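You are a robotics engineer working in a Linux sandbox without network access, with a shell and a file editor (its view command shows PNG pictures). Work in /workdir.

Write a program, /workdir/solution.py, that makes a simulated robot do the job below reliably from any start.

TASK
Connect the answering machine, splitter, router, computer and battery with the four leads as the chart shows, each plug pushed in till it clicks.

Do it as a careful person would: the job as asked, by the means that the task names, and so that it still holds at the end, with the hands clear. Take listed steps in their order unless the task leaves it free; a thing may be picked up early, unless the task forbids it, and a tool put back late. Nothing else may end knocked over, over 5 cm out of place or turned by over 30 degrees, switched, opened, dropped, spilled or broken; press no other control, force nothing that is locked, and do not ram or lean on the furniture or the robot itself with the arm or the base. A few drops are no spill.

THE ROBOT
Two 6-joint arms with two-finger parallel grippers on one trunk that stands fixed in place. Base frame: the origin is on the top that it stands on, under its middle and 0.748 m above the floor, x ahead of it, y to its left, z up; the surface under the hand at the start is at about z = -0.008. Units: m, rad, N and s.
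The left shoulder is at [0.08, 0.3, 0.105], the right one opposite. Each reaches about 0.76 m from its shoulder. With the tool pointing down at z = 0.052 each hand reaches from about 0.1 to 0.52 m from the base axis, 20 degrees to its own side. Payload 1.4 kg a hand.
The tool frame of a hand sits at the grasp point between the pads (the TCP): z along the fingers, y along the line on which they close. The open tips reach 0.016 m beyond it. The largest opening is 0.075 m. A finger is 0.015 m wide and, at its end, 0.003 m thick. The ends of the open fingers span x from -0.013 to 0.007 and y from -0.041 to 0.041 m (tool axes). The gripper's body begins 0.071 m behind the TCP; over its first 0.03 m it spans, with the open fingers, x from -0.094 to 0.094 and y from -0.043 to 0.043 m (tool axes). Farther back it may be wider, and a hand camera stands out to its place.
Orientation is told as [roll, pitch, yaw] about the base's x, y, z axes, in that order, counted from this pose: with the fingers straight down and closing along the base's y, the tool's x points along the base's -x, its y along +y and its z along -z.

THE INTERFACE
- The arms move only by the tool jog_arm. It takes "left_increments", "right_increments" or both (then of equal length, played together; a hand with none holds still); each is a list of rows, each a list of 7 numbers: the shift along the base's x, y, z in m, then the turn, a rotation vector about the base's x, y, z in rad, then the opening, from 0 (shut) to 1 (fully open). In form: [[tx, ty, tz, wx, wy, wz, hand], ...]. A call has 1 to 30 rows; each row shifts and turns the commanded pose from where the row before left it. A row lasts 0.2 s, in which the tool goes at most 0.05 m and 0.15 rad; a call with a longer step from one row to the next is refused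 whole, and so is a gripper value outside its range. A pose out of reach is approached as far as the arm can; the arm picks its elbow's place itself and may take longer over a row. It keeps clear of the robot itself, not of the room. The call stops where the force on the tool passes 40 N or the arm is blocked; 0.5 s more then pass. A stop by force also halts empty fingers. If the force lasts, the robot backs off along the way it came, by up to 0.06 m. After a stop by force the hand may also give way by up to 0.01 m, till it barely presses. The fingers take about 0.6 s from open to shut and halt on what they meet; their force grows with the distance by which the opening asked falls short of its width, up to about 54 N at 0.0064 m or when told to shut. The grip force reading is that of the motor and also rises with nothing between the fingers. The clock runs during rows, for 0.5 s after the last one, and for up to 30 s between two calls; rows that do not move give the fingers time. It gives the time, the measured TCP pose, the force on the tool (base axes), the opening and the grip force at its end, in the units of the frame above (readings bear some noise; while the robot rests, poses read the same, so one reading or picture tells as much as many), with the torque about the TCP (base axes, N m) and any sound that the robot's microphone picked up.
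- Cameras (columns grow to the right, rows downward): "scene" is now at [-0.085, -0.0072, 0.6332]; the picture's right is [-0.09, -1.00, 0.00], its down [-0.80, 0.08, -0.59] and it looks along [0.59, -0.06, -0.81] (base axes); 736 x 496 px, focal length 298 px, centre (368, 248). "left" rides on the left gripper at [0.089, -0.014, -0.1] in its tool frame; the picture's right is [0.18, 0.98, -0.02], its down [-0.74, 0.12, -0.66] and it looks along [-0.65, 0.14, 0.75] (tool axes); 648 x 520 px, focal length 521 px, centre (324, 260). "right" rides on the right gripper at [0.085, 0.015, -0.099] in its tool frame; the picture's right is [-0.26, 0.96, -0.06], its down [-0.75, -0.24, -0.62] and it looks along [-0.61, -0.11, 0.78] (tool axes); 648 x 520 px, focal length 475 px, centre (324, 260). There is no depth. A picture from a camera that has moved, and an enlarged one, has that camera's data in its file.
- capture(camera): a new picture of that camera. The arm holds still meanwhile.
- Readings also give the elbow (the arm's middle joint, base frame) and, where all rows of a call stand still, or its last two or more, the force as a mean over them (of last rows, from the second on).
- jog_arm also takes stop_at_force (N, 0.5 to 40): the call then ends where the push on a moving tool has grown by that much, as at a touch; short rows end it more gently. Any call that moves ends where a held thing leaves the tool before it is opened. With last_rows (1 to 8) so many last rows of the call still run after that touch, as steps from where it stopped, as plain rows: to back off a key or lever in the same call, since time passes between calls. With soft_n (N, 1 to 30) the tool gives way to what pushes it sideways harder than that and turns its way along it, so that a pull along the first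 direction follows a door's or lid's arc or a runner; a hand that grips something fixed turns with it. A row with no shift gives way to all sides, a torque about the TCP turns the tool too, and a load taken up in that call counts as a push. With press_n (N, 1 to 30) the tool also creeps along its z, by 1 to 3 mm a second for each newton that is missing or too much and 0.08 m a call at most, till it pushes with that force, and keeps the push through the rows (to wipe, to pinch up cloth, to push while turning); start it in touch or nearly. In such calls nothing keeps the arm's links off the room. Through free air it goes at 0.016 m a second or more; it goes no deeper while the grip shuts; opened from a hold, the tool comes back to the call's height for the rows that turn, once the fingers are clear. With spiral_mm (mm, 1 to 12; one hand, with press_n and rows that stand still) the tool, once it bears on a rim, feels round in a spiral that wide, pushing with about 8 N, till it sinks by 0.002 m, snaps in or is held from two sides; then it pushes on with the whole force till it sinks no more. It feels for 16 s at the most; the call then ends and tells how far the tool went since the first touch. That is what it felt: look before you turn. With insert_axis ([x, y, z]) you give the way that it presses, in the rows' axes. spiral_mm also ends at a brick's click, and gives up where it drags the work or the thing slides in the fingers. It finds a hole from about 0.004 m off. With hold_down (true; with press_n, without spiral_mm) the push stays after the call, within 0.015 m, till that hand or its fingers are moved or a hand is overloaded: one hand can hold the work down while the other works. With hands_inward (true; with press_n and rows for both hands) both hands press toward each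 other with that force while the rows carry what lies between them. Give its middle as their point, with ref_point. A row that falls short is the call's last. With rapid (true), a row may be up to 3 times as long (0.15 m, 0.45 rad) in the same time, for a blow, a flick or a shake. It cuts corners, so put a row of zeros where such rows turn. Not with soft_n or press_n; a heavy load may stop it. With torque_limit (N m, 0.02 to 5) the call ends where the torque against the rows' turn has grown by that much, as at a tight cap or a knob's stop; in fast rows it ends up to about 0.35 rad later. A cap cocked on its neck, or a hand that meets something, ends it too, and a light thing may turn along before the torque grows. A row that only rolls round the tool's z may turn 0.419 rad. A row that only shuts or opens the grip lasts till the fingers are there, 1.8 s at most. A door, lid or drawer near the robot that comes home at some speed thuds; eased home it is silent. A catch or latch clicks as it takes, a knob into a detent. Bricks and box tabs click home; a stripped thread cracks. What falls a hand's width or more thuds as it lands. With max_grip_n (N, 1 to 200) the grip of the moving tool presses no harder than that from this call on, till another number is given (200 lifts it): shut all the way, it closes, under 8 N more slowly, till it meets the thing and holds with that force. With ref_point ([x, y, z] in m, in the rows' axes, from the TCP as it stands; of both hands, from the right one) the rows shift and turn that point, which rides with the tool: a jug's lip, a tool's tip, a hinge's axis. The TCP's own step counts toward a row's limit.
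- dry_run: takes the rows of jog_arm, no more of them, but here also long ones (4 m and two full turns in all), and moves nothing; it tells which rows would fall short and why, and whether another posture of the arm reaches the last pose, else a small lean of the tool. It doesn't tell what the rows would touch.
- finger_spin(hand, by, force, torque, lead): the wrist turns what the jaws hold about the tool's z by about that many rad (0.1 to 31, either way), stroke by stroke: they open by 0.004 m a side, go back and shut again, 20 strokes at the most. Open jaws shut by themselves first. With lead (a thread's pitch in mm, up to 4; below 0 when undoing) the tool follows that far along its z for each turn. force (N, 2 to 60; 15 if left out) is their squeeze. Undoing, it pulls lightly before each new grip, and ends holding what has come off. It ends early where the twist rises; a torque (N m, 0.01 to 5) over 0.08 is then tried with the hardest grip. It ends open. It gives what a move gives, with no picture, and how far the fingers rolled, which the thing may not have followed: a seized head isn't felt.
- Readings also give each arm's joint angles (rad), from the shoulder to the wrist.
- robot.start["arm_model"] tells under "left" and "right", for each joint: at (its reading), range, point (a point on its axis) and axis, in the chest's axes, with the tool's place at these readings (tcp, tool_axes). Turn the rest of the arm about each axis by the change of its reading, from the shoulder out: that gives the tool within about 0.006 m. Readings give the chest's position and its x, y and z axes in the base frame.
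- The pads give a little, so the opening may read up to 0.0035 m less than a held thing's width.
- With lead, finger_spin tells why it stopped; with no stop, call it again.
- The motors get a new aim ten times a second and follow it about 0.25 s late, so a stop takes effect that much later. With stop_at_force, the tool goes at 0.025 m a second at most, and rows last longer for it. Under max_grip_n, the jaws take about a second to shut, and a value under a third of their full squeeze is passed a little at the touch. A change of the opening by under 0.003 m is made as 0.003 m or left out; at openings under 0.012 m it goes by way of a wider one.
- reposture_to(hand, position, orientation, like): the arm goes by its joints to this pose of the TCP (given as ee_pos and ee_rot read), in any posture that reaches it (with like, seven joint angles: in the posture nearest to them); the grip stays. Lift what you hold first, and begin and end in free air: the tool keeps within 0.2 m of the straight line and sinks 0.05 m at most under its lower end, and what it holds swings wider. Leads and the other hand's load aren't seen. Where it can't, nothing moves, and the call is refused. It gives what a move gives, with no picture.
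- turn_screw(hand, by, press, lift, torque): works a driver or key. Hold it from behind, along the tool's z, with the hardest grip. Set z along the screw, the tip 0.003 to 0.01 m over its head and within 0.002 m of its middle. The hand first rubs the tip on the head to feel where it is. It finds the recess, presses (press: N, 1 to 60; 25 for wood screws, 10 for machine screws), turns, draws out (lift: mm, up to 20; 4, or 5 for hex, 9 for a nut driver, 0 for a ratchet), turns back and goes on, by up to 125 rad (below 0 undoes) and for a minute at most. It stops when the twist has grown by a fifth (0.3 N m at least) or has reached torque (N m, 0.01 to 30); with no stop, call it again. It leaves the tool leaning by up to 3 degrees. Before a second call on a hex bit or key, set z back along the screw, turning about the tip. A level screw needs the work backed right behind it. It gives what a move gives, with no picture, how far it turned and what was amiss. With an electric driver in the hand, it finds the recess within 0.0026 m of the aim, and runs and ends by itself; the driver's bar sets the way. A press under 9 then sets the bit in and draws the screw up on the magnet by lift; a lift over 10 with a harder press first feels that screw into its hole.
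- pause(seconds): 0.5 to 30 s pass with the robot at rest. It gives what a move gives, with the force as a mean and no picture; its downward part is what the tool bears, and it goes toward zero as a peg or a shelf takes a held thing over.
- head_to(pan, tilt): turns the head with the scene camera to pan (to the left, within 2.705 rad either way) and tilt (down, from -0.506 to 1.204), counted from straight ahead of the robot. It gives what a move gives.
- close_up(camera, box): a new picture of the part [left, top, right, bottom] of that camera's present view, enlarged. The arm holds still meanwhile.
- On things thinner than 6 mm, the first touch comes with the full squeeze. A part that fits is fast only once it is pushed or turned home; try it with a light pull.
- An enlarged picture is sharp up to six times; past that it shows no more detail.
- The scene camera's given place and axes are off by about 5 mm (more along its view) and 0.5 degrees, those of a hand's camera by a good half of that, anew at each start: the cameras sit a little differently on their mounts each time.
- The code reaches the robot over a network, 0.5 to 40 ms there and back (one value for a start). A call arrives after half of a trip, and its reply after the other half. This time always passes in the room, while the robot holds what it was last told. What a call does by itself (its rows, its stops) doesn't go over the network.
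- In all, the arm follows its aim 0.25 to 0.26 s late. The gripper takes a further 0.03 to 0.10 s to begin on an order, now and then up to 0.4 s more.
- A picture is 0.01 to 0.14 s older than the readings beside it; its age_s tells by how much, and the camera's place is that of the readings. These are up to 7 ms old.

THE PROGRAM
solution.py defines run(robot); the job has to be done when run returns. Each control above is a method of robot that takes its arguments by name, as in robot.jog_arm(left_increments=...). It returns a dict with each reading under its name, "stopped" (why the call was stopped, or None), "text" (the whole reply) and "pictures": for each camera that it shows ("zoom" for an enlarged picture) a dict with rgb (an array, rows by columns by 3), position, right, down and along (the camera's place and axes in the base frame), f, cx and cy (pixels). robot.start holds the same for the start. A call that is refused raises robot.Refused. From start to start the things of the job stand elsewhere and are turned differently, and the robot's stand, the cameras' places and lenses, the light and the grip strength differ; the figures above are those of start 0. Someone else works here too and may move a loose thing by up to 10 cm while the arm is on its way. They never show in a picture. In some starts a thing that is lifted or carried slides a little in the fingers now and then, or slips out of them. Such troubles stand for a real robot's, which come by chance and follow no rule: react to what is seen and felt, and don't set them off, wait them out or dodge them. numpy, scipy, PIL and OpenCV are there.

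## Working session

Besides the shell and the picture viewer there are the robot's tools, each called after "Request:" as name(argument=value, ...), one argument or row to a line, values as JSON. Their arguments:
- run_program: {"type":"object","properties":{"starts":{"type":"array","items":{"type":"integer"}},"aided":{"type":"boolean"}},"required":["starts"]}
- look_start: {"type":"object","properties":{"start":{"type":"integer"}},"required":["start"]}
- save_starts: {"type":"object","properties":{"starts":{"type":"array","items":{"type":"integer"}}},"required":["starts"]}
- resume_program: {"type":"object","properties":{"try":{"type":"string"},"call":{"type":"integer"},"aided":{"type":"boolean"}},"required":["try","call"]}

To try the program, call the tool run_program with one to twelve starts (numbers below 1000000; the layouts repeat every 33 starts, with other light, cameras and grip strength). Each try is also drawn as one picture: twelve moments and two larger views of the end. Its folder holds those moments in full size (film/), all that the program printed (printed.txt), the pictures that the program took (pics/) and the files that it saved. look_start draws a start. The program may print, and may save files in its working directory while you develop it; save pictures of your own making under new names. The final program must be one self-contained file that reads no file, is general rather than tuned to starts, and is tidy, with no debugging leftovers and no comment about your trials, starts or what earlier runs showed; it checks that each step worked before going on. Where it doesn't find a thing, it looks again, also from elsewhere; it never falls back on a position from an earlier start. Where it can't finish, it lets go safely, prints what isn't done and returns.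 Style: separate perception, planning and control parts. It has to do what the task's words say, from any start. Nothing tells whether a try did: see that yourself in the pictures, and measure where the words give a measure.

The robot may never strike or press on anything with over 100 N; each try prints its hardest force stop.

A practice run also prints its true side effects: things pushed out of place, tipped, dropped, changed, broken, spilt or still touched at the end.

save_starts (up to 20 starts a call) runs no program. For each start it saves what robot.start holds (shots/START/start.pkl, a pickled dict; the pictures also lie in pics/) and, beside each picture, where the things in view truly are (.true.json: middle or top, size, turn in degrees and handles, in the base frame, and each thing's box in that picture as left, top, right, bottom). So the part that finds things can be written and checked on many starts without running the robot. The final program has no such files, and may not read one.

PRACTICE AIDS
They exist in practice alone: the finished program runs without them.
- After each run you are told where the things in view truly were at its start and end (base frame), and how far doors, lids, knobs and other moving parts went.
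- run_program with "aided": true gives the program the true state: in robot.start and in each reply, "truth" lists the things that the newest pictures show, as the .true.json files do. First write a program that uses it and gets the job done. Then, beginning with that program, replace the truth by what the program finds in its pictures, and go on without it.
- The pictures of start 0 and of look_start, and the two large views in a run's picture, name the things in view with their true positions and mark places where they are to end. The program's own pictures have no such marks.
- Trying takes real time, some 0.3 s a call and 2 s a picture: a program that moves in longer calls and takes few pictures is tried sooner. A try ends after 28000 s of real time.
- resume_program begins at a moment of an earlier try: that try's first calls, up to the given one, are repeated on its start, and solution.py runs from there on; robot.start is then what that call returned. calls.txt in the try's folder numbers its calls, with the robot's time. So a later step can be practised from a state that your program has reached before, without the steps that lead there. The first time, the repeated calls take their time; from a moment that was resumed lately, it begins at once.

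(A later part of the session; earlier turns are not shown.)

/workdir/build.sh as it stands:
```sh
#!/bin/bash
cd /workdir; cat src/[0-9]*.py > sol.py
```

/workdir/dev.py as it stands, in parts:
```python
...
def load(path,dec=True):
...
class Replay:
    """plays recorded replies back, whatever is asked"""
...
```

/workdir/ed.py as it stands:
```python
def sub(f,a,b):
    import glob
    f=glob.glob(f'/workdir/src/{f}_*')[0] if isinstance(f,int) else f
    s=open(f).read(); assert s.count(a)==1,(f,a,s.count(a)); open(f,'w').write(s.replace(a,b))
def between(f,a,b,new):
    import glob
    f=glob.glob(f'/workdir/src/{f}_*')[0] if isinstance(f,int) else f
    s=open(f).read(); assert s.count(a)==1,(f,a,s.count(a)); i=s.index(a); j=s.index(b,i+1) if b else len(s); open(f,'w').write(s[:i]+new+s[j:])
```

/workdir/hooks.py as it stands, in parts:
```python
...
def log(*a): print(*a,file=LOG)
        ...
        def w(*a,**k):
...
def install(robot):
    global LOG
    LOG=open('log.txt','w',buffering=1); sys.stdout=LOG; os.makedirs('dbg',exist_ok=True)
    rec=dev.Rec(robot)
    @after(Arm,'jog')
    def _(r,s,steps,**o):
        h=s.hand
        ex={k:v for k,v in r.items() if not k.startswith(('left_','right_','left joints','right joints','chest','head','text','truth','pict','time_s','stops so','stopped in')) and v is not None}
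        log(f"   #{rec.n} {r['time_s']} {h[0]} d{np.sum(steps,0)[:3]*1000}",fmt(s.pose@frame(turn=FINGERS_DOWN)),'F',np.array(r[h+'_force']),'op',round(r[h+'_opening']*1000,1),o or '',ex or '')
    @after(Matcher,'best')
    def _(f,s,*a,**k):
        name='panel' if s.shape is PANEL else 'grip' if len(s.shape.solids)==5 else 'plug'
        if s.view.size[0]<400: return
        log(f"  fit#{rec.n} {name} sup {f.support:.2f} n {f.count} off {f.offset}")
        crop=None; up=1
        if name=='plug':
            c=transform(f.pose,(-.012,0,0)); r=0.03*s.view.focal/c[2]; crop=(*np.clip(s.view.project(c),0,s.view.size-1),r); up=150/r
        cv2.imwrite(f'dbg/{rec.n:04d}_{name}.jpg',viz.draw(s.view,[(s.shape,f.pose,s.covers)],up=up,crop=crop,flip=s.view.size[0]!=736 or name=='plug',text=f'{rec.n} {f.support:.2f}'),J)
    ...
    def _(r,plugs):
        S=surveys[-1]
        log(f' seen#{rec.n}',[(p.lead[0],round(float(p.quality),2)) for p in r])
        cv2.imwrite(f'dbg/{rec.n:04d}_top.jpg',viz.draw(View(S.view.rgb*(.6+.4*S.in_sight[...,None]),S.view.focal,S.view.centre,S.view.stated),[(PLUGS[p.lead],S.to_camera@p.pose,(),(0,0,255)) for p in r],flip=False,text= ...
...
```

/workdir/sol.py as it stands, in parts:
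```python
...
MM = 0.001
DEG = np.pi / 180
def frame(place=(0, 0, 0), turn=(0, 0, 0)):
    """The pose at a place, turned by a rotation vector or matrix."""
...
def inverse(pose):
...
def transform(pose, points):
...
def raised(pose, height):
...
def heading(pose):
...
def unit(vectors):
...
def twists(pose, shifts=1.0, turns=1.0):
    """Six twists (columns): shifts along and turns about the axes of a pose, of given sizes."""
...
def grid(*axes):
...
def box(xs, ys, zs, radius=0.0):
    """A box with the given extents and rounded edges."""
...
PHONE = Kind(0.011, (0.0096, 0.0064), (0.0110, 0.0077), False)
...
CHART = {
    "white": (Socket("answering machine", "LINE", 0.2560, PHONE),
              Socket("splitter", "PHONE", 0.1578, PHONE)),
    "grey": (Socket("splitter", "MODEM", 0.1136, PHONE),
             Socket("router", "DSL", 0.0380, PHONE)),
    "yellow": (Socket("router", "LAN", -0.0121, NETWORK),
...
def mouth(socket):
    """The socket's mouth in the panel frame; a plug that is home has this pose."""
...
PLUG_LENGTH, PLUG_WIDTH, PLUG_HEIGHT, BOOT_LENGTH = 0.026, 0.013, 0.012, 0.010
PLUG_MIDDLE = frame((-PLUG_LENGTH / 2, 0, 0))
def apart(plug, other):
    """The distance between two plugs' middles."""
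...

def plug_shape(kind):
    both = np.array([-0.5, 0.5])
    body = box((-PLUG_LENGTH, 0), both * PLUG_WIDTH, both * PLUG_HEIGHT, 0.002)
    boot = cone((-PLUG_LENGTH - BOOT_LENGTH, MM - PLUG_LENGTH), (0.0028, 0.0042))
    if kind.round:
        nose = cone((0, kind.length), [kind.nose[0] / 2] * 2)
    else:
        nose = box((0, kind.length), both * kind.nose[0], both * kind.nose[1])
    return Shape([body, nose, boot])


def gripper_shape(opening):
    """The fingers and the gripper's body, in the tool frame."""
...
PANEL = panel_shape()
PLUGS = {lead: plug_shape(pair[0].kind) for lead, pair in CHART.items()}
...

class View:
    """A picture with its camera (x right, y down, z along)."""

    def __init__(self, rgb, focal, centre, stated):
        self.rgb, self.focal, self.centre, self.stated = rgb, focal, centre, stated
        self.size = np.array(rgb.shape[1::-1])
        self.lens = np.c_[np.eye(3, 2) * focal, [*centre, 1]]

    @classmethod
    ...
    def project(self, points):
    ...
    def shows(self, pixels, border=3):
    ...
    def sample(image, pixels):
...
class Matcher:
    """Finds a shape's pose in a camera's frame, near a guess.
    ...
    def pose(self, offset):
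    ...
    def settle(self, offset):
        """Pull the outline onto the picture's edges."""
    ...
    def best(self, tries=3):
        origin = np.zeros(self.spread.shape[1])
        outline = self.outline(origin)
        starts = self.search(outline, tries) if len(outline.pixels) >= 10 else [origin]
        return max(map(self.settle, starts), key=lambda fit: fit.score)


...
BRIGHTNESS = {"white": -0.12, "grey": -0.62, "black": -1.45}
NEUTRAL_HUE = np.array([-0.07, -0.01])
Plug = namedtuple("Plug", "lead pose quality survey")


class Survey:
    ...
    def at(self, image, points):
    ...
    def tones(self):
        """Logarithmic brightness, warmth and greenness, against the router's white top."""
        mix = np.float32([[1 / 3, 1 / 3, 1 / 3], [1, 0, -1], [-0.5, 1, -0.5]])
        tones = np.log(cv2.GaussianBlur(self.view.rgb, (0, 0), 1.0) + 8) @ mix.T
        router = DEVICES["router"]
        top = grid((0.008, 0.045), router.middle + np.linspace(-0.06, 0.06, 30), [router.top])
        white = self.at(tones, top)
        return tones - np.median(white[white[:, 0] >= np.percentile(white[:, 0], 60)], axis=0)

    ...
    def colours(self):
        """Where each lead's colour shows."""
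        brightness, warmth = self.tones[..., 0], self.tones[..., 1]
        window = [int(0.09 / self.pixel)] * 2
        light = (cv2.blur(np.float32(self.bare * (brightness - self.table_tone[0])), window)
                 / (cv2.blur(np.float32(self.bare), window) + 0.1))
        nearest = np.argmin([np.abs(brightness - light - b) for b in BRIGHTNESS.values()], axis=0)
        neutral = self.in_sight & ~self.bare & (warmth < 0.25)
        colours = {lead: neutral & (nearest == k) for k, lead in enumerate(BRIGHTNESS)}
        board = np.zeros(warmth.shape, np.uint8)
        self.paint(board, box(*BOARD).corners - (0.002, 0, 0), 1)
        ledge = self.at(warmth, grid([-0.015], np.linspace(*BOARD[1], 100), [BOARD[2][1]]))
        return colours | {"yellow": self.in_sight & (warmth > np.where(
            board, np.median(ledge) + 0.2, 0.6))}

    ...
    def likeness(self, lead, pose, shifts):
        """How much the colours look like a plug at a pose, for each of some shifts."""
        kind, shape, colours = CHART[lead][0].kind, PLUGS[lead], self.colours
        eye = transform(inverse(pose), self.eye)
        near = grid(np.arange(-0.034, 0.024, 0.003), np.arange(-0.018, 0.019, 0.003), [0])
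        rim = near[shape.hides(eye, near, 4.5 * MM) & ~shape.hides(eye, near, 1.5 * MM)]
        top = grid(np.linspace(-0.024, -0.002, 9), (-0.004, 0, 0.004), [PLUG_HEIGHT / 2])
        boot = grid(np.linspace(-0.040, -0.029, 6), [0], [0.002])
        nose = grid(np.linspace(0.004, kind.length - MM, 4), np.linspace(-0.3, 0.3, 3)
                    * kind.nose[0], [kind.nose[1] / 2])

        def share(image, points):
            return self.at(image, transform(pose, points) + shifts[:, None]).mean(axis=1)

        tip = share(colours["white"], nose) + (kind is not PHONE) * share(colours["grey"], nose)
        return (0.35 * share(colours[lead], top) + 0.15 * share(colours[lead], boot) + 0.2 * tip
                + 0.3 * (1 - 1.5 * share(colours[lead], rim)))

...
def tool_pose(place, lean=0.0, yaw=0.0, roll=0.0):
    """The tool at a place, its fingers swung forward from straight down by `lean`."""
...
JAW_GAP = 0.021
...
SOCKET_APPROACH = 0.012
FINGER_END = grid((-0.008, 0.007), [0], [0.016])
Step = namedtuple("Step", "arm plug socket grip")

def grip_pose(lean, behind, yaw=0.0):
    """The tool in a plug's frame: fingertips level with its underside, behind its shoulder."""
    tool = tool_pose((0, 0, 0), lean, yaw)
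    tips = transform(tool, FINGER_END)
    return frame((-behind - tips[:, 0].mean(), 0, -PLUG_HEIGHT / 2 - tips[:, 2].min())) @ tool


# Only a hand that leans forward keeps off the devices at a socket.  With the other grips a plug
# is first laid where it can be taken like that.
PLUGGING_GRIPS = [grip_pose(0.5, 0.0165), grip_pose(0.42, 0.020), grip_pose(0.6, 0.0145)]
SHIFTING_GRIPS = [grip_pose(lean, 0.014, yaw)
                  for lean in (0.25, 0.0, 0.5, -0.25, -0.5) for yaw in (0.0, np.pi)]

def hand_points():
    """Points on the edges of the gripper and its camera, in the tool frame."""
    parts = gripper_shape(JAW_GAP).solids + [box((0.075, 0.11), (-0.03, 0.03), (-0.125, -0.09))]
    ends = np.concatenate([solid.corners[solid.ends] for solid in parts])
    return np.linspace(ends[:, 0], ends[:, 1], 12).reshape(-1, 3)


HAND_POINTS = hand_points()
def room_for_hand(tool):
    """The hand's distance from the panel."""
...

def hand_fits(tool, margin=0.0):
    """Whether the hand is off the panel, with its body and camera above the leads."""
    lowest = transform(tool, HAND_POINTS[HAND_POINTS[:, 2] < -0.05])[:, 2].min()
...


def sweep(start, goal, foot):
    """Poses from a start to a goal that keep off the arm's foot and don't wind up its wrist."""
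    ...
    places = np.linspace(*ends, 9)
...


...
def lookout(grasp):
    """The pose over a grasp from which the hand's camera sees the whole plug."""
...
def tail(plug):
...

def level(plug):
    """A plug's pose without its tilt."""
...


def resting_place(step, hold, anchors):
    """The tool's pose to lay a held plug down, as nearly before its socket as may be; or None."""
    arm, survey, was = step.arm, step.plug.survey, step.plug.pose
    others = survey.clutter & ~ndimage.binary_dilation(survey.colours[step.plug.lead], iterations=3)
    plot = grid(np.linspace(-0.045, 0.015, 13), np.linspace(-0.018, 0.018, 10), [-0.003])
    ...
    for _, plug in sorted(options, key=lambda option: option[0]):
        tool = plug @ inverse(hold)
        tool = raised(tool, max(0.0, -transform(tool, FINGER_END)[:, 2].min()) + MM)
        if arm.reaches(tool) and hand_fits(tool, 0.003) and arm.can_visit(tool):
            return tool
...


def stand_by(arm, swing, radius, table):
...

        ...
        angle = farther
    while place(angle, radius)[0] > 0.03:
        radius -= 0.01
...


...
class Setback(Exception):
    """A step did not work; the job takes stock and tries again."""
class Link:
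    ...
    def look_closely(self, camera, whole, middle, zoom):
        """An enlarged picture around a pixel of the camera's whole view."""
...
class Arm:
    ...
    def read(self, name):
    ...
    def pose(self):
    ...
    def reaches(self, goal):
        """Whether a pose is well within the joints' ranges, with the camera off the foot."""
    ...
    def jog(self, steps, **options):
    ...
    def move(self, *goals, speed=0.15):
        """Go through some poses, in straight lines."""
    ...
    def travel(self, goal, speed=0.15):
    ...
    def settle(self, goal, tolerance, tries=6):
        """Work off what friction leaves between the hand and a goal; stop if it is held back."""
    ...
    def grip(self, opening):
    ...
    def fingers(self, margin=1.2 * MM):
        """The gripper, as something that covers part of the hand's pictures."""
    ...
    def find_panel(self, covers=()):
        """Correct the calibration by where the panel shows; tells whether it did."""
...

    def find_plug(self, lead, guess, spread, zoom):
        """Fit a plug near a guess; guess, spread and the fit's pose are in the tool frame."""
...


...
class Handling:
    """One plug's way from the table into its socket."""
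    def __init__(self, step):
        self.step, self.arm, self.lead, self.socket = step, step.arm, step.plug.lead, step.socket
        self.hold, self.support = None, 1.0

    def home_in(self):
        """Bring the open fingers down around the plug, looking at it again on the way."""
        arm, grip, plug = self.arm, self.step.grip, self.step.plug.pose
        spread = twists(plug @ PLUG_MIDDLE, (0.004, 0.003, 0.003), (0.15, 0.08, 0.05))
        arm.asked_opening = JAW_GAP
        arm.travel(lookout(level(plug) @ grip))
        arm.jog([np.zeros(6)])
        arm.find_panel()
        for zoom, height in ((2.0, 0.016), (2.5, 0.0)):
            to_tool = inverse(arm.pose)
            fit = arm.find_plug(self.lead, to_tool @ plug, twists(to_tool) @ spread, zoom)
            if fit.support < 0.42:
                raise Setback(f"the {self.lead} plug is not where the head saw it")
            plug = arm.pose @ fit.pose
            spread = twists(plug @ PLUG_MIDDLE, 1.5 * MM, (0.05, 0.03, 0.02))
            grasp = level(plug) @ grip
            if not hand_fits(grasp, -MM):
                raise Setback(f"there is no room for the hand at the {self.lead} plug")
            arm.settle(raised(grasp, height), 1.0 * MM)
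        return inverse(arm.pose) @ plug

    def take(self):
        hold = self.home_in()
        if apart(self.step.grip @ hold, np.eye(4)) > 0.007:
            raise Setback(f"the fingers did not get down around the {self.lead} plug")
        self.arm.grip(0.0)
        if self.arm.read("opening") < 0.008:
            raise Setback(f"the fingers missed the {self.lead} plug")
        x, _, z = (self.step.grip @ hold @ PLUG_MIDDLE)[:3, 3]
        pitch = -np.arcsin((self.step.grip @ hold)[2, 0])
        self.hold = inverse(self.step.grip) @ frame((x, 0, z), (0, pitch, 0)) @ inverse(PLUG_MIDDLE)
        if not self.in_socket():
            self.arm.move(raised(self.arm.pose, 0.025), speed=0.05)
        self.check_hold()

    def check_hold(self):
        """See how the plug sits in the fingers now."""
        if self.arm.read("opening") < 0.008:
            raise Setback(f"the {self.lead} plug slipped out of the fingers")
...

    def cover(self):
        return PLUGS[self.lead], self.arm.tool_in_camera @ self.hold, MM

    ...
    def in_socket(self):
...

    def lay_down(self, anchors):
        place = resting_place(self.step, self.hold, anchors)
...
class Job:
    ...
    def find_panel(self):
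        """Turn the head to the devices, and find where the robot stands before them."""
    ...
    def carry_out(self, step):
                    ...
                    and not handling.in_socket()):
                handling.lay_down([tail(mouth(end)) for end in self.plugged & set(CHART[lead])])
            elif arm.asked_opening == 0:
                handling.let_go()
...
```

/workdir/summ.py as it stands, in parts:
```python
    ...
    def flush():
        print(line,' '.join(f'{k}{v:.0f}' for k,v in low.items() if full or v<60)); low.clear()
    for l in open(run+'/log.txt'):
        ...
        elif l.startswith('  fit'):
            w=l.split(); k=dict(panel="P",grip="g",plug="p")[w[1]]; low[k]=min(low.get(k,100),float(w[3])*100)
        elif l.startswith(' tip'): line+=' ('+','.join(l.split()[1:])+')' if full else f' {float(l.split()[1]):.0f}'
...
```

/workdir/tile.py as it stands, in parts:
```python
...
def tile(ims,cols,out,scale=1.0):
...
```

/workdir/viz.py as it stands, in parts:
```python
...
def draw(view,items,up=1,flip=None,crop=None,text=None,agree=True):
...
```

View /workdir/tmp/t.png

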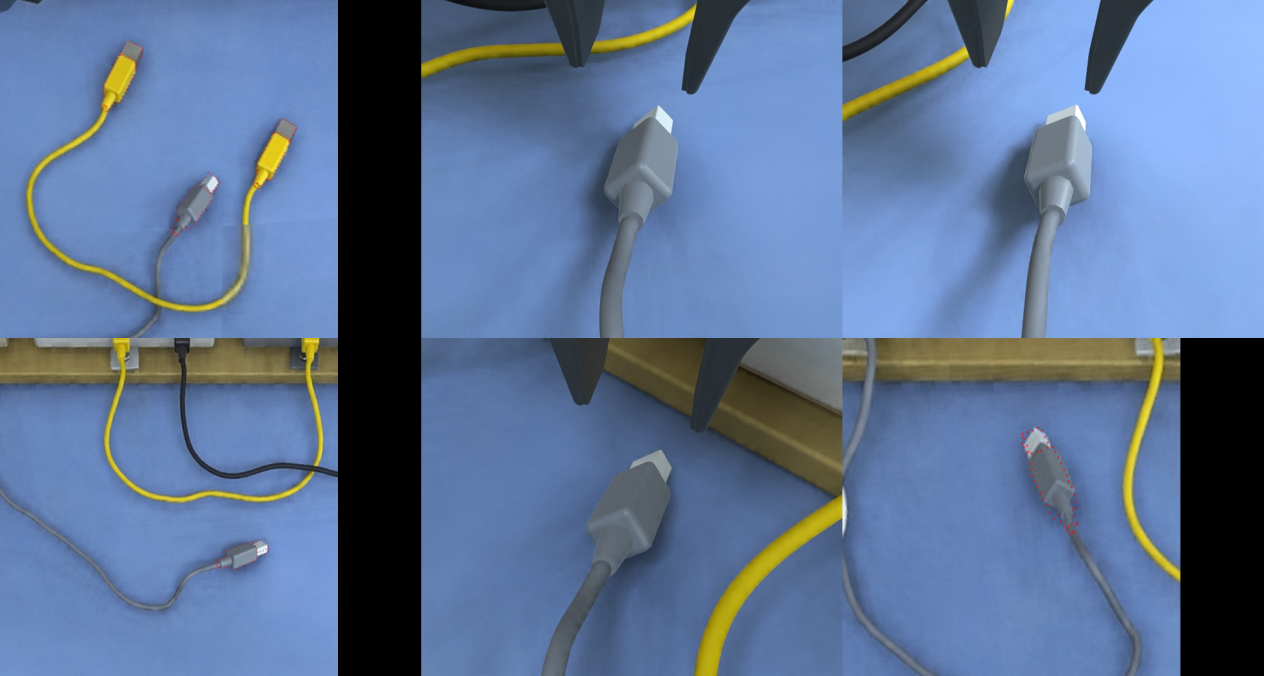

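```bash
cd /workdir && cat > tmp/collect.py <<'E'
import sys; sys.path.insert(0,'/workdir')
import dev,sol,numpy as np,pickle
from sol import *
out=[];cur={}
hi=Handling.home_in
def home_in(s): cur['h']=s; return hi(s)
Handling.home_in=home_in
best=Matcher.best
def b(m,*a,**k):
    f=best(m,*a,**k); fr=sys._getframe(2)
    if fr.f_code.co_name=='home_in' and m.shape is not PANEL:
        h=cur['h']; S=h.step.plug.survey
        out.append(dict(run=run,n=r.n,lead=h.lead,zoom=fr.f_locals['zoom'],view=(m.view.rgb.astype('u1'),m.view.focal,m.view.centre,m.view.stated),cam=h.arm.to_camera,tic=h.arm.tool_in_camera,op=h.arm.read('opening'),head=h.step.plug.pose,eye=S.eye,table=S.table_tone,fit=f.pose,sup=f.support))
    return f
Matcher.best=b
for run in sys.argv[2:]:
    r=dev.Replay(run); sol.MOST_ROUNDS=15
    try: sol.run(r)
    except SystemExit as e: print(e)
pickle.dump(out,open(sys.argv[1],'wb')); print(len(out))
E
(OMP_NUM_THREADS=1 python3 tmp/collect.py tmp/lk1.pkl runs/016_start{9,12} & OMP_NUM_THREADS=1 python3 tmp/collect.py tmp/lk2.pkl runs/016_start{13,21,22}; wait); for r in runs/01[356]*; do echo $r $(grep -B2 '^ hold ' $r/log.txt | grep -o 'op [0-9.]*' | sort | uniq -c | tr -s ' \n' ' '); done
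```

```text
All four leads are plugged in.
Trying again, as the grey plug is not where the head saw it.
Trying again, as the grey plug is not where the head saw it.
Trying again, as the grey plug is not where the head saw it.
Trying again, as the grey plug is not where the head saw it.
Trying again, as the grey plug does not show between the fingers.
Trying again, as the grey plug is not where the head saw it.
Trying again, as the grey plug is not where the head saw it.
Trying again, as the grey plug does not show between the fingers.
Not done: the grey lead is not in DSL of the router.
44
All four leads are plugged in.
All four leads are plugged in.
All four leads are plugged in.
52
runs/013_start0 6 op 11.9 2 op 12.2
runs/015_start3 15 op 12.1
runs/015_start4 7 op 11.8 3 op 12.1
runs/015_start5 13 op 12.1
runs/016_start12 14 op 12.2
runs/016_start13 4 op 11.8 10 op 12.1
runs/016_start21 12 op 12.0 1 op 12.2
runs/016_start22 5 op 11.8 8 op 12.0 1 op 12.2
runs/016_start9 13 op 12.0 1 op 12.2
```

```bash
cd /workdir && cat > tmp/col.py <<'E'
import sys; sys.path.insert(0,'/workdir')
import numpy as np,pickle,collections
from sol import *
np.set_printoptions(precision=2,suppress=True,linewidth=200)
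D=pickle.load(open('tmp/lk1.pkl','rb'))+pickle.load(open('tmp/lk2.pkl','rb'))
mix = np.float32([[1 / 3, 1 / 3, 1 / 3], [1, 0, -1], [-0.5, 1, -0.5]])
res=collections.defaultdict(list)
for d in D:
    if d['sup']<.6 or d['zoom']!=2: continue
    v=View(np.float32(d['view'][0]),*d['view'][1:]); k=CHART[d['lead']][0].kind
    def tone(p): 
        px=v.project(transform(d['fit'],p)); px=px[v.shows(px)]
        return np.median(np.log(v.sample(v.rgb,px[None])[0]+8)@mix.T,axis=0)
    top=tone(grid(np.linspace(-0.023,-0.003,9),np.linspace(-.004,.004,5),[.006]))
    nose=tone(grid(np.linspace(0.005,k.length-MM,4),np.linspace(-.3,.3,5)*k.nose[0],[k.nose[1]/2]))
    tab=tone(grid(np.linspace(-.04,0.0,9),(-.035,-.028,-.02,.02,.028,.035),[-.006]))
    res[d['lead']].append(np.r_[(top-nose)[:2],(top-tab+d['table'])[:2],top[:2]])
for k,a in res.items(): a=np.array(a); print(k,len(a),a.min(0),a.max(0))
E
python3 tmp/col.py
```

```text
yellow 10 [-0.36  1.18 -0.87  1.23  4.45  1.22] [ 0.07  2.01 -0.66  2.09  5.    2.01]
grey 9 [-0.46 -0.09 -0.78 -0.09  4.43 -0.18] [-0.32 -0.06 -0.53 -0.05  4.86 -0.05]
white 12 [ 0.09  0.03 -0.19 -0.01  4.99 -0.04] [0.19 0.05 0.25 0.05 5.38 0.06]
black 12 [-0.97 -0.04 -1.66 -0.08  3.66 -0.13] [-0.53  0.12 -1.04  0.05  4.75  0.04]
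```

```bash
cd /workdir && cat > tmp/hy.py <<'E'
import sys,time; sys.path.insert(0,'/workdir')
import numpy as np,pickle,collections,viz
from tile import tile
from sol import *
np.set_printoptions(precision=2,suppress=True,linewidth=200)
D=pickle.load(open('tmp/lk1.pkl','rb'))+pickle.load(open('tmp/lk2.pkl','rb'))
def tilted(plug,roll,pitch=0): return plug@PLUG_MIDDLE@frame(turn=(0,pitch,0))@frame(turn=(roll,0,0))@inverse(PLUG_MIDDLE)
ims=[];dd=collections.defaultdict(list)
for d in D:
    if d['zoom']!=2: continue
    v=View(np.float32(d['view'][0]),*d['view'][1:]); C=d['cam']; flat=level(d['head'])
    cov=[(gripper_shape(d['op']),d['tic'],.3*MM),(PANEL,C,0)]
    ray=unit(d['eye']-flat[:3,3])
    def fit(g,sp): return Matcher(v,PLUGS[d['lead']],C@g,twists(C)@sp,cov).best()
    sp=twists(flat @ PLUG_MIDDLE, (0.004, 0.003, 0.003), (0.15, 0.08, 0.05))
    a,b=fit(flat,sp),fit(tilted(flat,np.pi/2),sp)
    dd[d['lead']].append(f'{a.score*100:.0f}/{b.score*100:.0f}')
    if a.support<.72:
        t=time.time()
        sp=np.c_[twists(flat @ PLUG_MIDDLE, 0.003, (0.2, 0.12, 0.1)),np.r_[.008*ray,0,0,0]]
        fs=[fit(frame(.006*ray)@tilted(flat,r,p),sp) for r,p in grid(np.arange(-60,91,30)*DEG,(-.25,0,.25))]
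        f=max(fs,key=lambda f:f.score); P=inverse(C)@f.pose
        print(d['n'],np.array([x.score for x in fs]).reshape(6,3).max(1),(P@PLUG_MIDDLE)[:3,3]*1000,Rotation.from_matrix(P[:3,:3]).as_euler('xyz',degrees=True),round(time.time()-t,1))
        c=transform(f.pose,(-.012,0,0)); r=0.03*v.focal/c[2]
        ims.append(viz.draw(v,[(PLUGS[d['lead']],f.pose,cov)],up=150/r,crop=(*v.project(c),r),flip=True))
for k,a in dd.items(): print(k,*a)
tile(ims,4,'tmp/t.png')
E
python3 tmp/hy.py
```

```text
253 [0.89 0.87 0.37 0.65 0.53 0.35] [-183.04 -118.83   14.96] [-50.17  16.13 -30.03] 1.9
387 [0.57 0.87 0.82 0.58 0.62 0.41] [-178.03 -113.73   13.1 ] [-31.71  16.79 -60.31] 1.7
399 [0.52 0.87 0.82 0.59 0.64 0.42] [-177.81 -113.49   13.21] [-31.68  16.83 -60.46] 1.8
411 [0.71 0.88 0.59 0.59 0.62 0.42] [-177.83 -113.48   13.36] [-31.52  16.93 -60.37] 1.7
423 [0.51 0.87 0.83 0.54 0.65 0.41] [-178.72 -113.55   14.83] [-32.58  17.08 -60.34] 1.7
485 [0.87 0.88 0.5  0.64 0.63 0.45] [-75.49  38.5   13.21] [-39.7   14.54  22.36] 1.8
558 [0.87 0.88 0.76 0.64 0.63 0.32] [-75.55  38.46  13.29] [-39.89  14.57  22.4 ] 1.7
210 [0.59 0.43 0.78 0.71 0.41 0.82] [ -84.09 -271.28    6.31] [ 88.83   1.09 -27.93] 1.3
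yellow 92/61 89/57 90/60 89/63 90/56 87/55 88/62 89/63 88/58 87/57
grey 86/62 89/63 30/31 88/69 34/39 33/33 33/29 36/37 42/37 61/36 33/31 87/66 86/63 90/67 89/65 87/66 86/63
white 89/66 88/62 88/67 88/68 85/56 84/57 88/63 88/67 88/64 88/67 83/60 88/65
black 75/69 73/69 75/65 79/75 81/78 84/78 84/75 73/70 86/78 79/77 72/81 81/85
```

View /workdir/tmp/t.png

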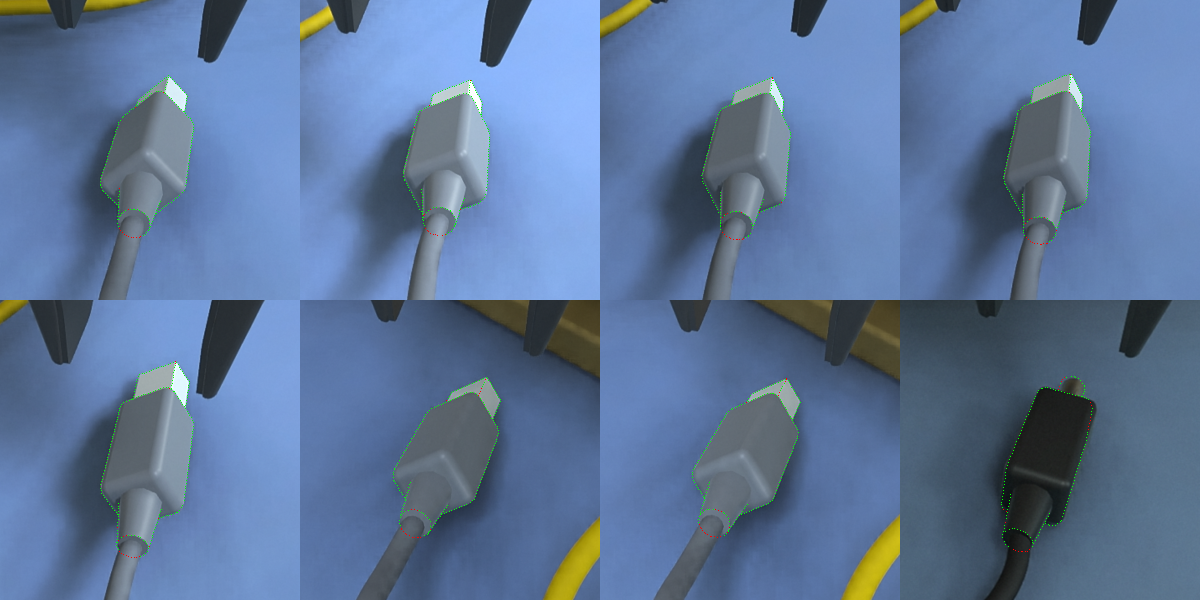

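```bash
cd /workdir && python3 - <<'E'
from ed import *
between(6,'def level(plug):','def resting_place(','')
sub(2,'''def plug_shape(kind):''','''def tilt(plug):
    """A plug's roll about its own axis, and its pitch."""
    return np.arctan2(plug[2, 1], plug[2, 2]), -np.arcsin(np.clip(plug[2, 0], -1, 1))


def tilted(plug, roll, pitch):
    """A plug with the same middle and heading, but with this roll and pitch."""
    turn = Rotation.from_euler("xyz", (roll, pitch, heading(plug))).as_matrix()
    return frame((plug @ PLUG_MIDDLE)[:3, 3], turn) @ inverse(PLUG_MIDDLE)


def level(plug):
    return tilted(plug, 0.0, 0.0)


def plug_shape(kind):''')
sub(4,'''NEUTRAL_HUE = np.array([-0.07, -0.01])
Plug = namedtuple("Plug", "lead pose quality survey")
''','''NOSE_CONTRAST = {"white": 0.25, "grey": -0.4, "black": -0.7}
NEUTRAL_HUE = np.array([-0.07, -0.01])
YELLOW_WARMTH = 0.6
Plug = namedtuple("Plug", "lead pose quality survey")


def tones_of(rgb):
    """Logarithmic brightness, warmth and greenness."""
    return np.log(rgb + 8) @ np.float32([[1 / 3, 1 / 3, 1 / 3], [1, 0, -1], [-0.5, 1, -0.5]]).T


def top_faces(kind):
    """Points on top of a plug's body and of its nose."""
    return (grid(np.linspace(-0.024, -0.002, 9), (-0.004, 0, 0.004), [PLUG_HEIGHT / 2]),
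            grid(np.linspace(0.004, kind.length - MM, 4), np.linspace(-0.3, 0.3, 3) * kind.nose[0],
                 [kind.nose[1] / 2]))


def has_colour(plug, view, pose):
    """Whether the plug at a pose in a hand's picture has the colour of the one that is wanted."""
    def tone(points):
        pixels = view.project(transform(pose, points))
        return np.median(tones_of(view.sample(view.rgb, pixels[None])[0]), axis=0)

    body, nose = map(tone, top_faces(CHART[plug.lead][0].kind))
    if plug.lead == "yellow" or body[1] > YELLOW_WARMTH:
        return plug.lead == "yellow" and body[1] > YELLOW_WARMTH
    table = tone(grid(np.linspace(-0.04, 0, 9), (-0.03, -0.02, 0.02, 0.03), [-PLUG_HEIGHT / 2]))
    lightness = (2 * body - nose - table + plug.survey.table_tone)[0]
    misses = {lead: abs(BRIGHTNESS[lead] + NOSE_CONTRAST[lead] - lightness) for lead in BRIGHTNESS}
    return misses[plug.lead] < min(misses.values()) + 0.45
''')
sub(4,'''        """Logarithmic brightness, warmth and greenness, against the router's white top."""
        mix = np.float32([[1 / 3, 1 / 3, 1 / 3], [1, 0, -1], [-0.5, 1, -0.5]])
        tones = np.log(cv2.GaussianBlur(self.view.rgb, (0, 0), 1.0) + 8) @ mix.T
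''','''        """The picture's tones against those of the router's white top."""
        tones = tones_of(cv2.GaussianBlur(self.view.rgb, (0, 0), 1.0))
''')
sub(4,"np.median(ledge) + 0.2, 0.6))}","np.median(ledge) + 0.2, YELLOW_WARMTH))}")
between(4,'''        top = grid(np.linspace(-0.024, -0.002, 9), (-0.004, 0, 0.004), [PLUG_HEIGHT / 2])
        boot''','''
        def share''','''        top, nose = top_faces(kind)
        boot = grid(np.linspace(-0.040, -0.029, 6), [0], [0.002])
''')
between(7,'    def find_plug(','''''','''    def look_at(self, plug, zoom):
        """An enlarged picture of a plug's place, which is given in the tool frame."""
        middle = self.whole_view.project((self.tool_in_camera @ plug @ PLUG_MIDDLE)[:3, 3])
        return self.link.look_closely(self.hand, self.whole_view, middle, zoom)

    def fit_plug(self, view, lead, guess, spread):
        """Fit a plug near a guess; guess, spread and the fit's pose are in the tool frame."""
        fit = Matcher(view, PLUGS[lead], self.tool_in_camera @ guess,
                      twists(self.tool_in_camera) @ spread,
                      [self.fingers(0.3 * MM), (PANEL, self.to_camera, 0)]).best()
        return fit._replace(pose=inverse(self.tool_in_camera) @ fit.pose)


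''')
between(8,'        self.hold, self.support = None, 1.0','    def cover(','''        self.hold, self.support = None, 1.0

    def spot(self):
        """Find the plug in the hand's picture, however it lies; gives its pose."""
        arm, wanted, to_tool = self.arm, self.step.plug, inverse(self.arm.pose)
        flat = level(wanted.pose)
        view = arm.look_at(to_tool @ flat, 2.0)

        def fit(guess, spread):
            return arm.fit_plug(view, self.lead, to_tool @ guess, twists(to_tool) @ spread)

        best = fit(flat, twists(flat @ PLUG_MIDDLE, (0.004, 0.003, 0.003), (0.15, 0.08, 0.05)))
        if best.support < 0.76:
            # A plug that is off the table lies nearer to the head than it seemed.
            ray = unit(wanted.survey.eye - flat[:3, 3])
            spread = np.c_[twists(flat @ PLUG_MIDDLE, 0.003, (0.2, 0.12, 0.1)), [*0.008 * ray, 0, 0, 0]]
            rolls = np.arange(-30, 31, 30) if self.socket.kind.round else np.arange(-60, 91, 30)
            other = best_fit(fit(frame(0.006 * ray) @ tilted(flat, roll, pitch), spread)
                             for roll, pitch in grid(rolls * DEG, (-0.3, 0, 0.3)))
            best = other if other.score > max(best.score + 0.08, 0.55) else best
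        plug = arm.pose @ best.pose
        if best.support < 0.45 or not (flat[2, 3] > 0.03
                                       or has_colour(wanted, view, arm.to_camera @ level(plug))):
            raise Setback(f"the {self.lead} plug is not where the head saw it")
        return plug

    def sink_to(self, plug, height):
        grasp = grasp_on(self.arm, self.lead, plug, self.step.grip)
        if grasp is None:
            raise Setback(f"there is no room for the hand at the {self.lead} plug")
        self.arm.settle(raised(grasp, height), MM)

    def home_in(self):
        """Bring the open fingers down around the plug; gives its pose in the tool frame."""
        arm = self.arm
        arm.asked_opening = JAW_GAP
        arm.travel(lookout(level(self.step.plug.pose) @ self.step.grip))
        arm.jog([np.zeros(6)])
        arm.find_panel()
        plug = self.spot()
        self.sink_to(plug, 0.016)
        guess = inverse(arm.pose) @ plug
        fit = arm.fit_plug(arm.look_at(guess, 2.5), self.lead, guess,
                           twists(guess @ PLUG_MIDDLE, 1.5 * MM, (0.05, 0.03, 0.02)))
        if fit.support < 0.42:
            raise Setback(f"the {self.lead} plug has moved")
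        plug = arm.pose @ fit.pose
        self.sink_to(plug, 0.0)
        return inverse(arm.pose) @ plug

    def take(self):
        arm, between = self.arm, self.step.grip @ self.home_in()
        if apart(between, np.eye(4)) > 0.007:
            raise Setback(f"the fingers did not get down around the {self.lead} plug")
        arm.grip(0.0)
        if arm.read("opening") < 0.008:
            raise Setback(f"the fingers missed the {self.lead} plug")
        (x, _, z), (roll, pitch) = (between @ PLUG_MIDDLE)[:3, 3], tilt(between)
        on_side = (abs(roll) > 25 * DEG and arm.read("opening") < PLUG_HEIGHT - 0.45 * MM
                   and not self.socket.kind.round)
        squared = tilted(frame((x, 0, z)) @ inverse(PLUG_MIDDLE), on_side * np.pi / 2, pitch)
        self.hold = inverse(self.step.grip) @ squared
        if not self.in_socket():
            arm.move(raised(arm.pose, 0.025), speed=0.05)
        self.check_hold()

    def check_hold(self):
        """See how the plug sits in the fingers now."""
        arm = self.arm
        if arm.read("opening") < 0.008:
            raise Setback(f"the {self.lead} plug slipped out of the fingers")
        view = arm.look_at(self.hold, 3.0)
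        spread = twists(self.hold @ PLUG_MIDDLE, (1.5 * MM, 0.5 * MM, MM), (0.02, 0.05, 0.015))
        fit = arm.fit_plug(view, self.lead, self.hold, spread)
        if fit.support < min(self.support - 0.06, 0.75):
            wider = [arm.fit_plug(view, self.lead, self.hold, spread * (k, 1, k, 1, 1.4 * k, 1))
                     for k in (2, 4)]
            fit = best_fit([fit._replace(score=fit.score + 0.03), *wider])
        if fit.support < 0.45:
            raise Setback(f"the {self.lead} plug does not show between the fingers")
        self.hold, self.support = fit.pose, fit.support

''')
sub(3,'''        return max(map(self.settle, starts), key=lambda fit: fit.score)
''','''        return best_fit(map(self.settle, starts))
''')
sub(3,'''class View:''','''def best_fit(fits):
    return max(fits, key=lambda fit: fit.score)


class View:''')
between(8,'    def lay_down(','# =====','''    def lay_down(self, anchors, way):
        place = resting_place(self.step, self.hold, anchors, way)
        if place is None:
            place = level(self.step.plug.pose) @ self.step.grip
        self.arm.travel(raised(place, 0.008), speed=0.08)
        self.arm.settle(place, 1.5 * MM, tries=3)
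        self.let_go()

    def let_go(self):
        self.arm.grip(max(JAW_GAP, self.arm.read("opening") + 0.006))
        self.hold = None
        self.arm.move(self.arm.pose @ frame((0, 0, -0.025)), speed=0.05)


''')
sub(8,'''                handling.lay_down([tail(mouth(end)) for end in self.plugged & set(CHART[lead])])
''','''                handling.lay_down([tail(mouth(end)) for end in self.plugged & set(CHART[lead])],
                                  (-1) ** sum(done.socket == step.socket for done in self.steps))
''')
between(6,'def grip_pose(','# Only a hand','''def grip_pose(lean, behind, yaw=0.0, roll=0.0):
    """The tool in a plug's frame: fingertips level with its underside, behind its shoulder."""
    tool = frame(turn=(roll, 0, 0)) @ tool_pose((0, 0, 0), lean, yaw)
    tips = transform(tool, FINGER_ENDS)
    x, y, z = tips.mean(axis=0)
    rise = -PLUG_HEIGHT / 2 - tips[:, 2].min()
    return frame((-behind - x, -y - (z + rise) * np.tan(roll), rise)) @ tool


''')
sub(6,"FINGER_END = grid((-0.008, 0.007), [0], [0.016])","FINGER_ENDS = grid((-0.008, 0.007), (-JAW_GAP / 2, JAW_GAP / 2), [0.016])")
between(6,'SHIFTING_GRIPS = ','def hand_points','''SHIFTING_GRIPS = ([grip_pose(lean, 0.014, yaw)
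                   for lean, yaw in grid((0.25, 0.0, 0.5, -0.25, -0.5), (0.0, np.pi))]
                  + [grip_pose(lean, 0.014, yaw, roll)
                     for lean, yaw, roll in grid((0.3, 0.0), (0.0, np.pi), (-0.35, 0.35))])


''')
sub(6,'''    parts = gripper_shape(JAW_GAP).solids + [box((0.075, 0.11), (-0.03, 0.03), (-0.125, -0.09))]
''','''    parts = gripper_shape(JAW_GAP).solids[:-1] + [
        box((-0.094, 0.007), (-0.05, 0.05), (-0.11, -0.06)),
        box((0.075, 0.11), (-0.03, 0.03), (-0.125, -0.09))]
''')
between(6,'def hand_fits(','def sweep(','''def palm_height(tool):
    """How far the hand's body and camera are above the leads on the table."""
    return transform(tool, HAND_POINTS[HAND_POINTS[:, 2] < -0.05])[:, 2].min() - 0.02


def hand_fits(tool, margin=0.0):
    return palm_height(tool) > 0 and room_for_hand(tool) > margin


def above(tool, floor):
    """The tool raised, if need be, till its fingertips are clear of a floor."""
    return raised(tool, max(0.0, floor - transform(tool, FINGER_ENDS)[:, 2].min()))


def grasp_on(arm, lead, plug, grip):
    """The tool's pose to take a plug, following its tilt as far as there is room; or None."""
    roll, pitch = tilt(plug)
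    if abs(roll) > 60 * DEG:
        roll -= np.sign(roll) * np.pi / 2
    floor = min(transform(plug, solid.corners)[:, 2].min() for solid in PLUGS[lead].solids)
    for share in (1.0, 0.5, 0.0):
        tool = above(tilted(plug, share * np.clip(roll, -0.42, 0.42), share * pitch) @ grip, floor)
        if hand_fits(tool, -MM) and (share == 0 or arm.reaches(tool)):
            return tool
    return None


''')
between(6,'def resting_place(','    others = ','''def resting_place(step, hold, anchors, way):
    """The tool's pose to lay a held plug down, as nearly before its socket as may be; or None.

    The lead stays slack to its `anchors`.  A plug that is held on its side is tipped over, to
    the left or right as `way` says, so far that it settles upright.
    """
    arm, survey, was = step.arm, step.plug.survey, step.plug.pose
    roll, pitch = tilt(step.grip @ hold)
    hold = inverse(step.grip) @ tilted(step.grip @ hold, way * 58 * DEG * (abs(roll) > 45 * DEG),
                                       pitch)
''')
sub(6,'''        tool = plug @ inverse(hold)
        tool = raised(tool, max(0.0, -transform(tool, FINGER_END)[:, 2].min()) + MM)
''','''        tool = above(plug @ inverse(hold), 0.0)
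        tool = raised(tool, max(0.0, -palm_height(tool)) + MM)
''')
sub(6,'''    while place(angle, radius)[0] > 0.03:''','''    while swing < 0 and place(angle, radius)[0] > 0.03:''')
sub('/workdir/hooks.py',"        if s.view.size[0]<400: return\n","        if s.view.size[0]<400: return\n        if name=='plug':\n            if top.get(rec.n,-1)>=f.support: return\n            top[rec.n]=f.support\n")
sub('/workdir/hooks.py',"    rec=dev.Rec(robot)\n","    rec=dev.Rec(robot); top={}\n")
sub('/workdir/hooks.py',"[(p.lead[0],round(float(p.quality),2)) for p in r]","' '.join(f'{p.lead[0]}:{p.quality:.2f}:{np.median(p.survey.at(p.survey.tones,transform(p.pose,top_faces(PHONE)[0]))[:,0]):.2f}' for p in r)")
sub('/workdir/summ.py',"low[k]=min(low.get(k,100),float(w[3])*100)","low[k,w[0]]=float(w[3])*100 if int(w[5])>100 or k=='p' else 99")
sub('/workdir/summ.py',"for k,v in low.items() if full or v<60","for k in 'Ppg' if (v:=min([99]+[x for (j,_),x in low.items() if j==k]))<(99 if full else 55)")
E
./build.sh; python3 -c "
from sol import *
for g in PLUGGING_GRIPS+SHIFTING_GRIPS[-2:]: print((g[:3,3]*1000).round(1),(transform(g,FINGER_ENDS)*1000).round(1).tolist())"
```

```text
[-24.6   0.   11.4] [[-9.9, -10.5, 1.2], [-9.9, 10.5, 1.2], [-23.1, -10.5, -6.0], [-23.1, 10.5, -6.0]]
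[-27.    0.   11.5] [[-13.2, -10.5, 0.1], [-13.2, 10.5, 0.1], [-26.8, -10.5, -6.0], [-26.8, 10.5, -6.0]]
[-23.9   0.   11.2] [[-8.3, -10.5, 2.5], [-8.3, 10.5, 2.5], [-20.7, -10.5, -6.0], [-20.7, 10.5, -6.0]]
[-13.5   4.6  12.6] [[-21.5, 9.0, -6.0], [-21.5, -10.7, 1.2], [-6.5, 9.0, -6.0], [-6.5, -10.7, 1.2]]
[-13.5  -4.6  12.6] [[-21.5, 10.7, 1.2], [-21.5, -9.0, -6.0], [-6.5, 10.7, 1.2], [-6.5, -9.0, -6.0]]
```

Request:
run_program(
  starts=[12,1,2,6,10,15,16,23],
  aided=true,
)

```text
start 12: the simulator could not run this start; take another

start 1: the program ran to its end; ended at 495 s after 416 calls; force stops 0; side effects: none; picture: runs/017_start1/film.png
truly, at the start (base frame, m): white phone lead middle [0.246, 0.409, 0.002]; white phone plug middle [0.335, 0.426, 0.006], turned -109.0 degrees; white phone plug middle [0.33, 0.366, 0.006], turned -87.0 degrees; grey phone lead middle [0.252, 0.247, 0.002]; grey phone plug middle [0.338, 0.289, 0.006], turned -108.0 degrees; grey phone plug middle [0.341, 0.169, 0.006], turned -100.0 degrees; yellow network lead middle [0.217, 0.02, 0.002]; yellow network plug middle [0.313, 0.073, 0.006], turned -95.0 degrees; yellow network plug middle [0.303, -0.047, 0.006], turned -95.0 degrees; black power lead middle [0.13, 0.009, 0.003]; black power plug middle [0.249, -0.003, 0.006], turned -148.0 degrees; black power plug middle [0.124, -0.118, 0.006], turned -151.0 degrees; wiring chart middle [0.665, 0.143, 0.159], turned -101.0 degrees
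truly, at the end (base frame, m): white phone lead middle [0.335, 0.32, 0.027]; white phone plug middle [0.429, 0.357, 0.045], turned -97.0 degrees; white phone plug middle [0.417, 0.259, 0.045], turned -97.0 degrees; grey phone lead middle [0.32, 0.19, 0.026]; grey phone plug middle [0.412, 0.216, 0.045], turned -98.0 degrees; grey phone plug middle [0.403, 0.141, 0.045], turned -96.0 degrees; yellow network lead middle [0.302, 0.025, 0.025]; yellow network plug middle [0.398, 0.091, 0.046], turned -97.0 degrees; yellow network plug middle [0.379, -0.062, 0.046], turned -97.0 degrees; black power lead middle [0.295, -0.06, 0.03]; black power plug middle [0.39, 0.042, 0.045], turned -97.0 degrees; black power plug middle [0.364, -0.169, 0.045], turned -97.0 degrees

start 2: the program ran to its end; ended at 475 s after 420 calls; force stops 0; side effects: none; picture: runs/017_start2/film.png
truly, at the start (base frame, m): white phone lead middle [0.206, 0.24, -0.004]; white phone plug middle [0.233, 0.339, -0.001], turned -56.0 degrees; white phone plug middle [0.349, 0.193, -0.001], turned -100.0 degrees; grey phone lead middle [0.247, 0.1, -0.004]; grey phone plug middle [0.346, 0.15, -0.001], turned -70.0 degrees; grey phone plug middle [0.321, 0.03, -0.001], turned -119.0 degrees; yellow network lead middle [0.222, 0.029, -0.003]; yellow network plug middle [0.299, 0.096, -0.001], turned -86.0 degrees; yellow network plug middle [0.321, -0.007, -0.001], turned -72.0 degrees; black power lead middle [0.203, -0.153, -0.004]; black power plug middle [0.275, -0.146, -0.001], turned -131.0 degrees; black power plug middle [0.294, -0.195, -0.001], turned -92.0 degrees; wiring chart middle [0.655, -0.054, 0.154], turned -91.0 degrees
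truly, at the end (base frame, m): white phone lead middle [0.322, 0.228, 0.02]; white phone plug middle [0.413, 0.271, 0.039], turned -93.0 degrees; white phone plug middle [0.408, 0.173, 0.039], turned -93.0 degrees; grey phone lead middle [0.321, 0.096, 0.016]; grey phone plug middle [0.406, 0.129, 0.039], turned -93.0 degrees; grey phone plug middle [0.402, 0.054, 0.039], turned -93.0 degrees; yellow network lead middle [0.307, -0.068, 0.023]; yellow network plug middle [0.399, 0.005, 0.04], turned -93.0 degrees; yellow network plug middle [0.391, -0.15, 0.039], turned -93.0 degrees; black power lead middle [0.309, -0.151, 0.021]; black power plug middle [0.395, -0.045, 0.039], turned -94.0 degrees; black power plug middle [0.384, -0.258, 0.039], turned -93.0 degrees

start 6: the simulator could not run this start; take another

start 10: the simulator could not run this start; take another

start 15: the program ran to its end; ended at 508 s after 398 calls; force stops 0; side effects: none; picture: runs/017_start15/film.png
truly, at the start (base frame, m): white phone lead middle [0.105, 0.069, -0.004]; white phone plug middle [0.186, 0.149, 0.0], turned -76.0 degrees; white phone plug middle [0.201, 0.01, 0.0], turned -115.0 degrees; grey phone lead middle [0.171, -0.165, -0.004]; grey phone plug middle [0.25, -0.119, 0.0], turned -130.0 degrees; grey phone plug middle [0.259, -0.258, 0.0], turned -99.0 degrees; yellow network lead middle [0.205, -0.351, -0.004]; yellow network plug middle [0.305, -0.3, 0.0], turned -91.0 degrees; black power lead middle [0.232, -0.547, -0.004]; black power plug middle [0.33, -0.438, 0.0], turned -56.0 degrees; black power plug middle [0.306, -0.626, 0.0], turned -99.0 degrees; wiring chart middle [0.631, -0.215, 0.159], turned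 -83.0 degrees
truly, at the end (base frame, m): white phone lead middle [0.264, -0.073, 0.023]; white phone plug middle [0.344, -0.003, 0.04], turned -84.0 degrees; white phone plug middle [0.354, -0.101, 0.04], turned -84.0 degrees; grey phone lead middle [0.275, -0.195, 0.016]; grey phone plug middle [0.359, -0.145, 0.04], turned -84.0 degrees; grey phone plug middle [0.367, -0.219, 0.04], turned -84.0 degrees; yellow network lead middle [0.296, -0.361, 0.02]; yellow network plug middle [0.373, -0.269, 0.04], turned -84.0 degrees; yellow network plug middle [0.39, -0.423, 0.04], turned -84.0 degrees; black power lead middle [0.319, -0.448, 0.03]; black power plug middle [0.376, -0.32, 0.04], turned -81.0 degrees; black power plug middle [0.399, -0.531, 0.04], turned -84.0 degrees

start 16: the program ran to its end; ended at 495 s after 428 calls; force stops 0; side effects: none; picture: runs/017_start16/film.png
truly, at the start (base frame, m): white phone lead middle [0.12, 0.037, -0.003]; white phone plug middle [0.244, 0.036, 0.0], turned -121.0 degrees; white phone plug middle [0.153, -0.05, 0.0], turned -105.0 degrees; grey phone lead middle [0.186, -0.214, -0.003]; grey phone plug middle [0.228, -0.114, 0.0], turned -62.0 degrees; grey phone plug middle [0.317, -0.269, 0.0], turned -76.0 degrees; yellow network lead middle [0.194, -0.407, -0.002]; yellow network plug middle [0.272, -0.331, 0.0], turned -78.0 degrees; black power lead middle [0.178, -0.425, -0.002]; black power plug middle [0.295, -0.381, 0.0], turned -117.0 degrees; black power plug middle [0.232, -0.516, 0.0], turned -106.0 degrees; wiring chart middle [0.62, -0.322, 0.163], turned -92.0 degrees
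truly, at the end (base frame, m): white phone lead middle [0.296, -0.074, 0.019]; white phone plug middle [0.388, -0.034, 0.04], turned -94.0 degrees; white phone plug middle [0.382, -0.132, 0.04], turned -94.0 degrees; grey phone lead middle [0.29, -0.196, 0.017]; grey phone plug middle [0.379, -0.176, 0.04], turned -94.0 degrees; grey phone plug middle [0.373, -0.25, 0.04], turned -94.0 degrees; yellow network lead middle [0.28, -0.373, 0.02]; yellow network plug middle [0.371, -0.301, 0.041], turned -93.0 degrees; yellow network plug middle [0.362, -0.455, 0.04], turned -93.0 degrees; black power lead middle [0.278, -0.459, 0.025]; black power plug middle [0.367, -0.35, 0.04], turned -93.0 degrees

start 23: the simulator could not run this start; take another
```

```bash
cd /workdir; cat > anom.sh <<'E'
#!/bin/bash
python3 /workdir/summ.py "$@" | grep -vE '^#[0-9]+ . . [A-Z]+ [-0-9,]+( g[-0-9.,]+)?: L [0-9] @(1?[0-9]) [0-9]+ OK( S)+d* *$|^( S)+d* *$'
E
chmod +x anom.sh; ./anom.sh runs/017*
```

```text
== runs/017_start1
#81 l g DSL -68,56,12: L -1 6 @12 10 OK S 
#210 r y LAN -79,-161,2: L 4 @21 10 OK S 
#357 r b OUTPUT -252,-262,-96 g0.25,3.14: LAY -135,-261,-20 S 
#416 None <All four leads are plugged in.> 
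== runs/017_start10
 S S S S P47
#214 r b POWER -233,-244,116 g0.25,0.0:ddd LAY -60,-107,0 S 
#284 l w LINE -123,348,-16: L 4 @21 10 OK S 
== runs/017_start12
#105 l g MODEM -150,72,-23: L -1 6 @13 11 OK S S S S S 
#272 r b OUTPUT -101,-402,-17: L 3 @13 8 OK 
== runs/017_start15
 S S S P50
#170 r g DSL -114,9,-3 g0.25,0.0: LAY -60,38,0 S 
#398 None <All four leads are plugged in.> 
== runs/017_start16
 S S S S P50
#42 r g MODEM -157,172,32: L 6 @17 11 OK S S S P50
#354 r y LAN -62,-177,2: L 5 @11 9 OK S p48
#428 None <All four leads are plugged in.> 
== runs/017_start2
#370 l y LAN -84,71,68: L 5 @21 10 OK S 
#420 None <All four leads are plugged in.> 
== runs/017_start23
#152 r b POWER -88,-260,-3: L -0 4 @12 9 OK S 
#299 l w LINE -146,442,62: L 
== runs/017_start6
#322 l g MODEM -66,206,18: 
```

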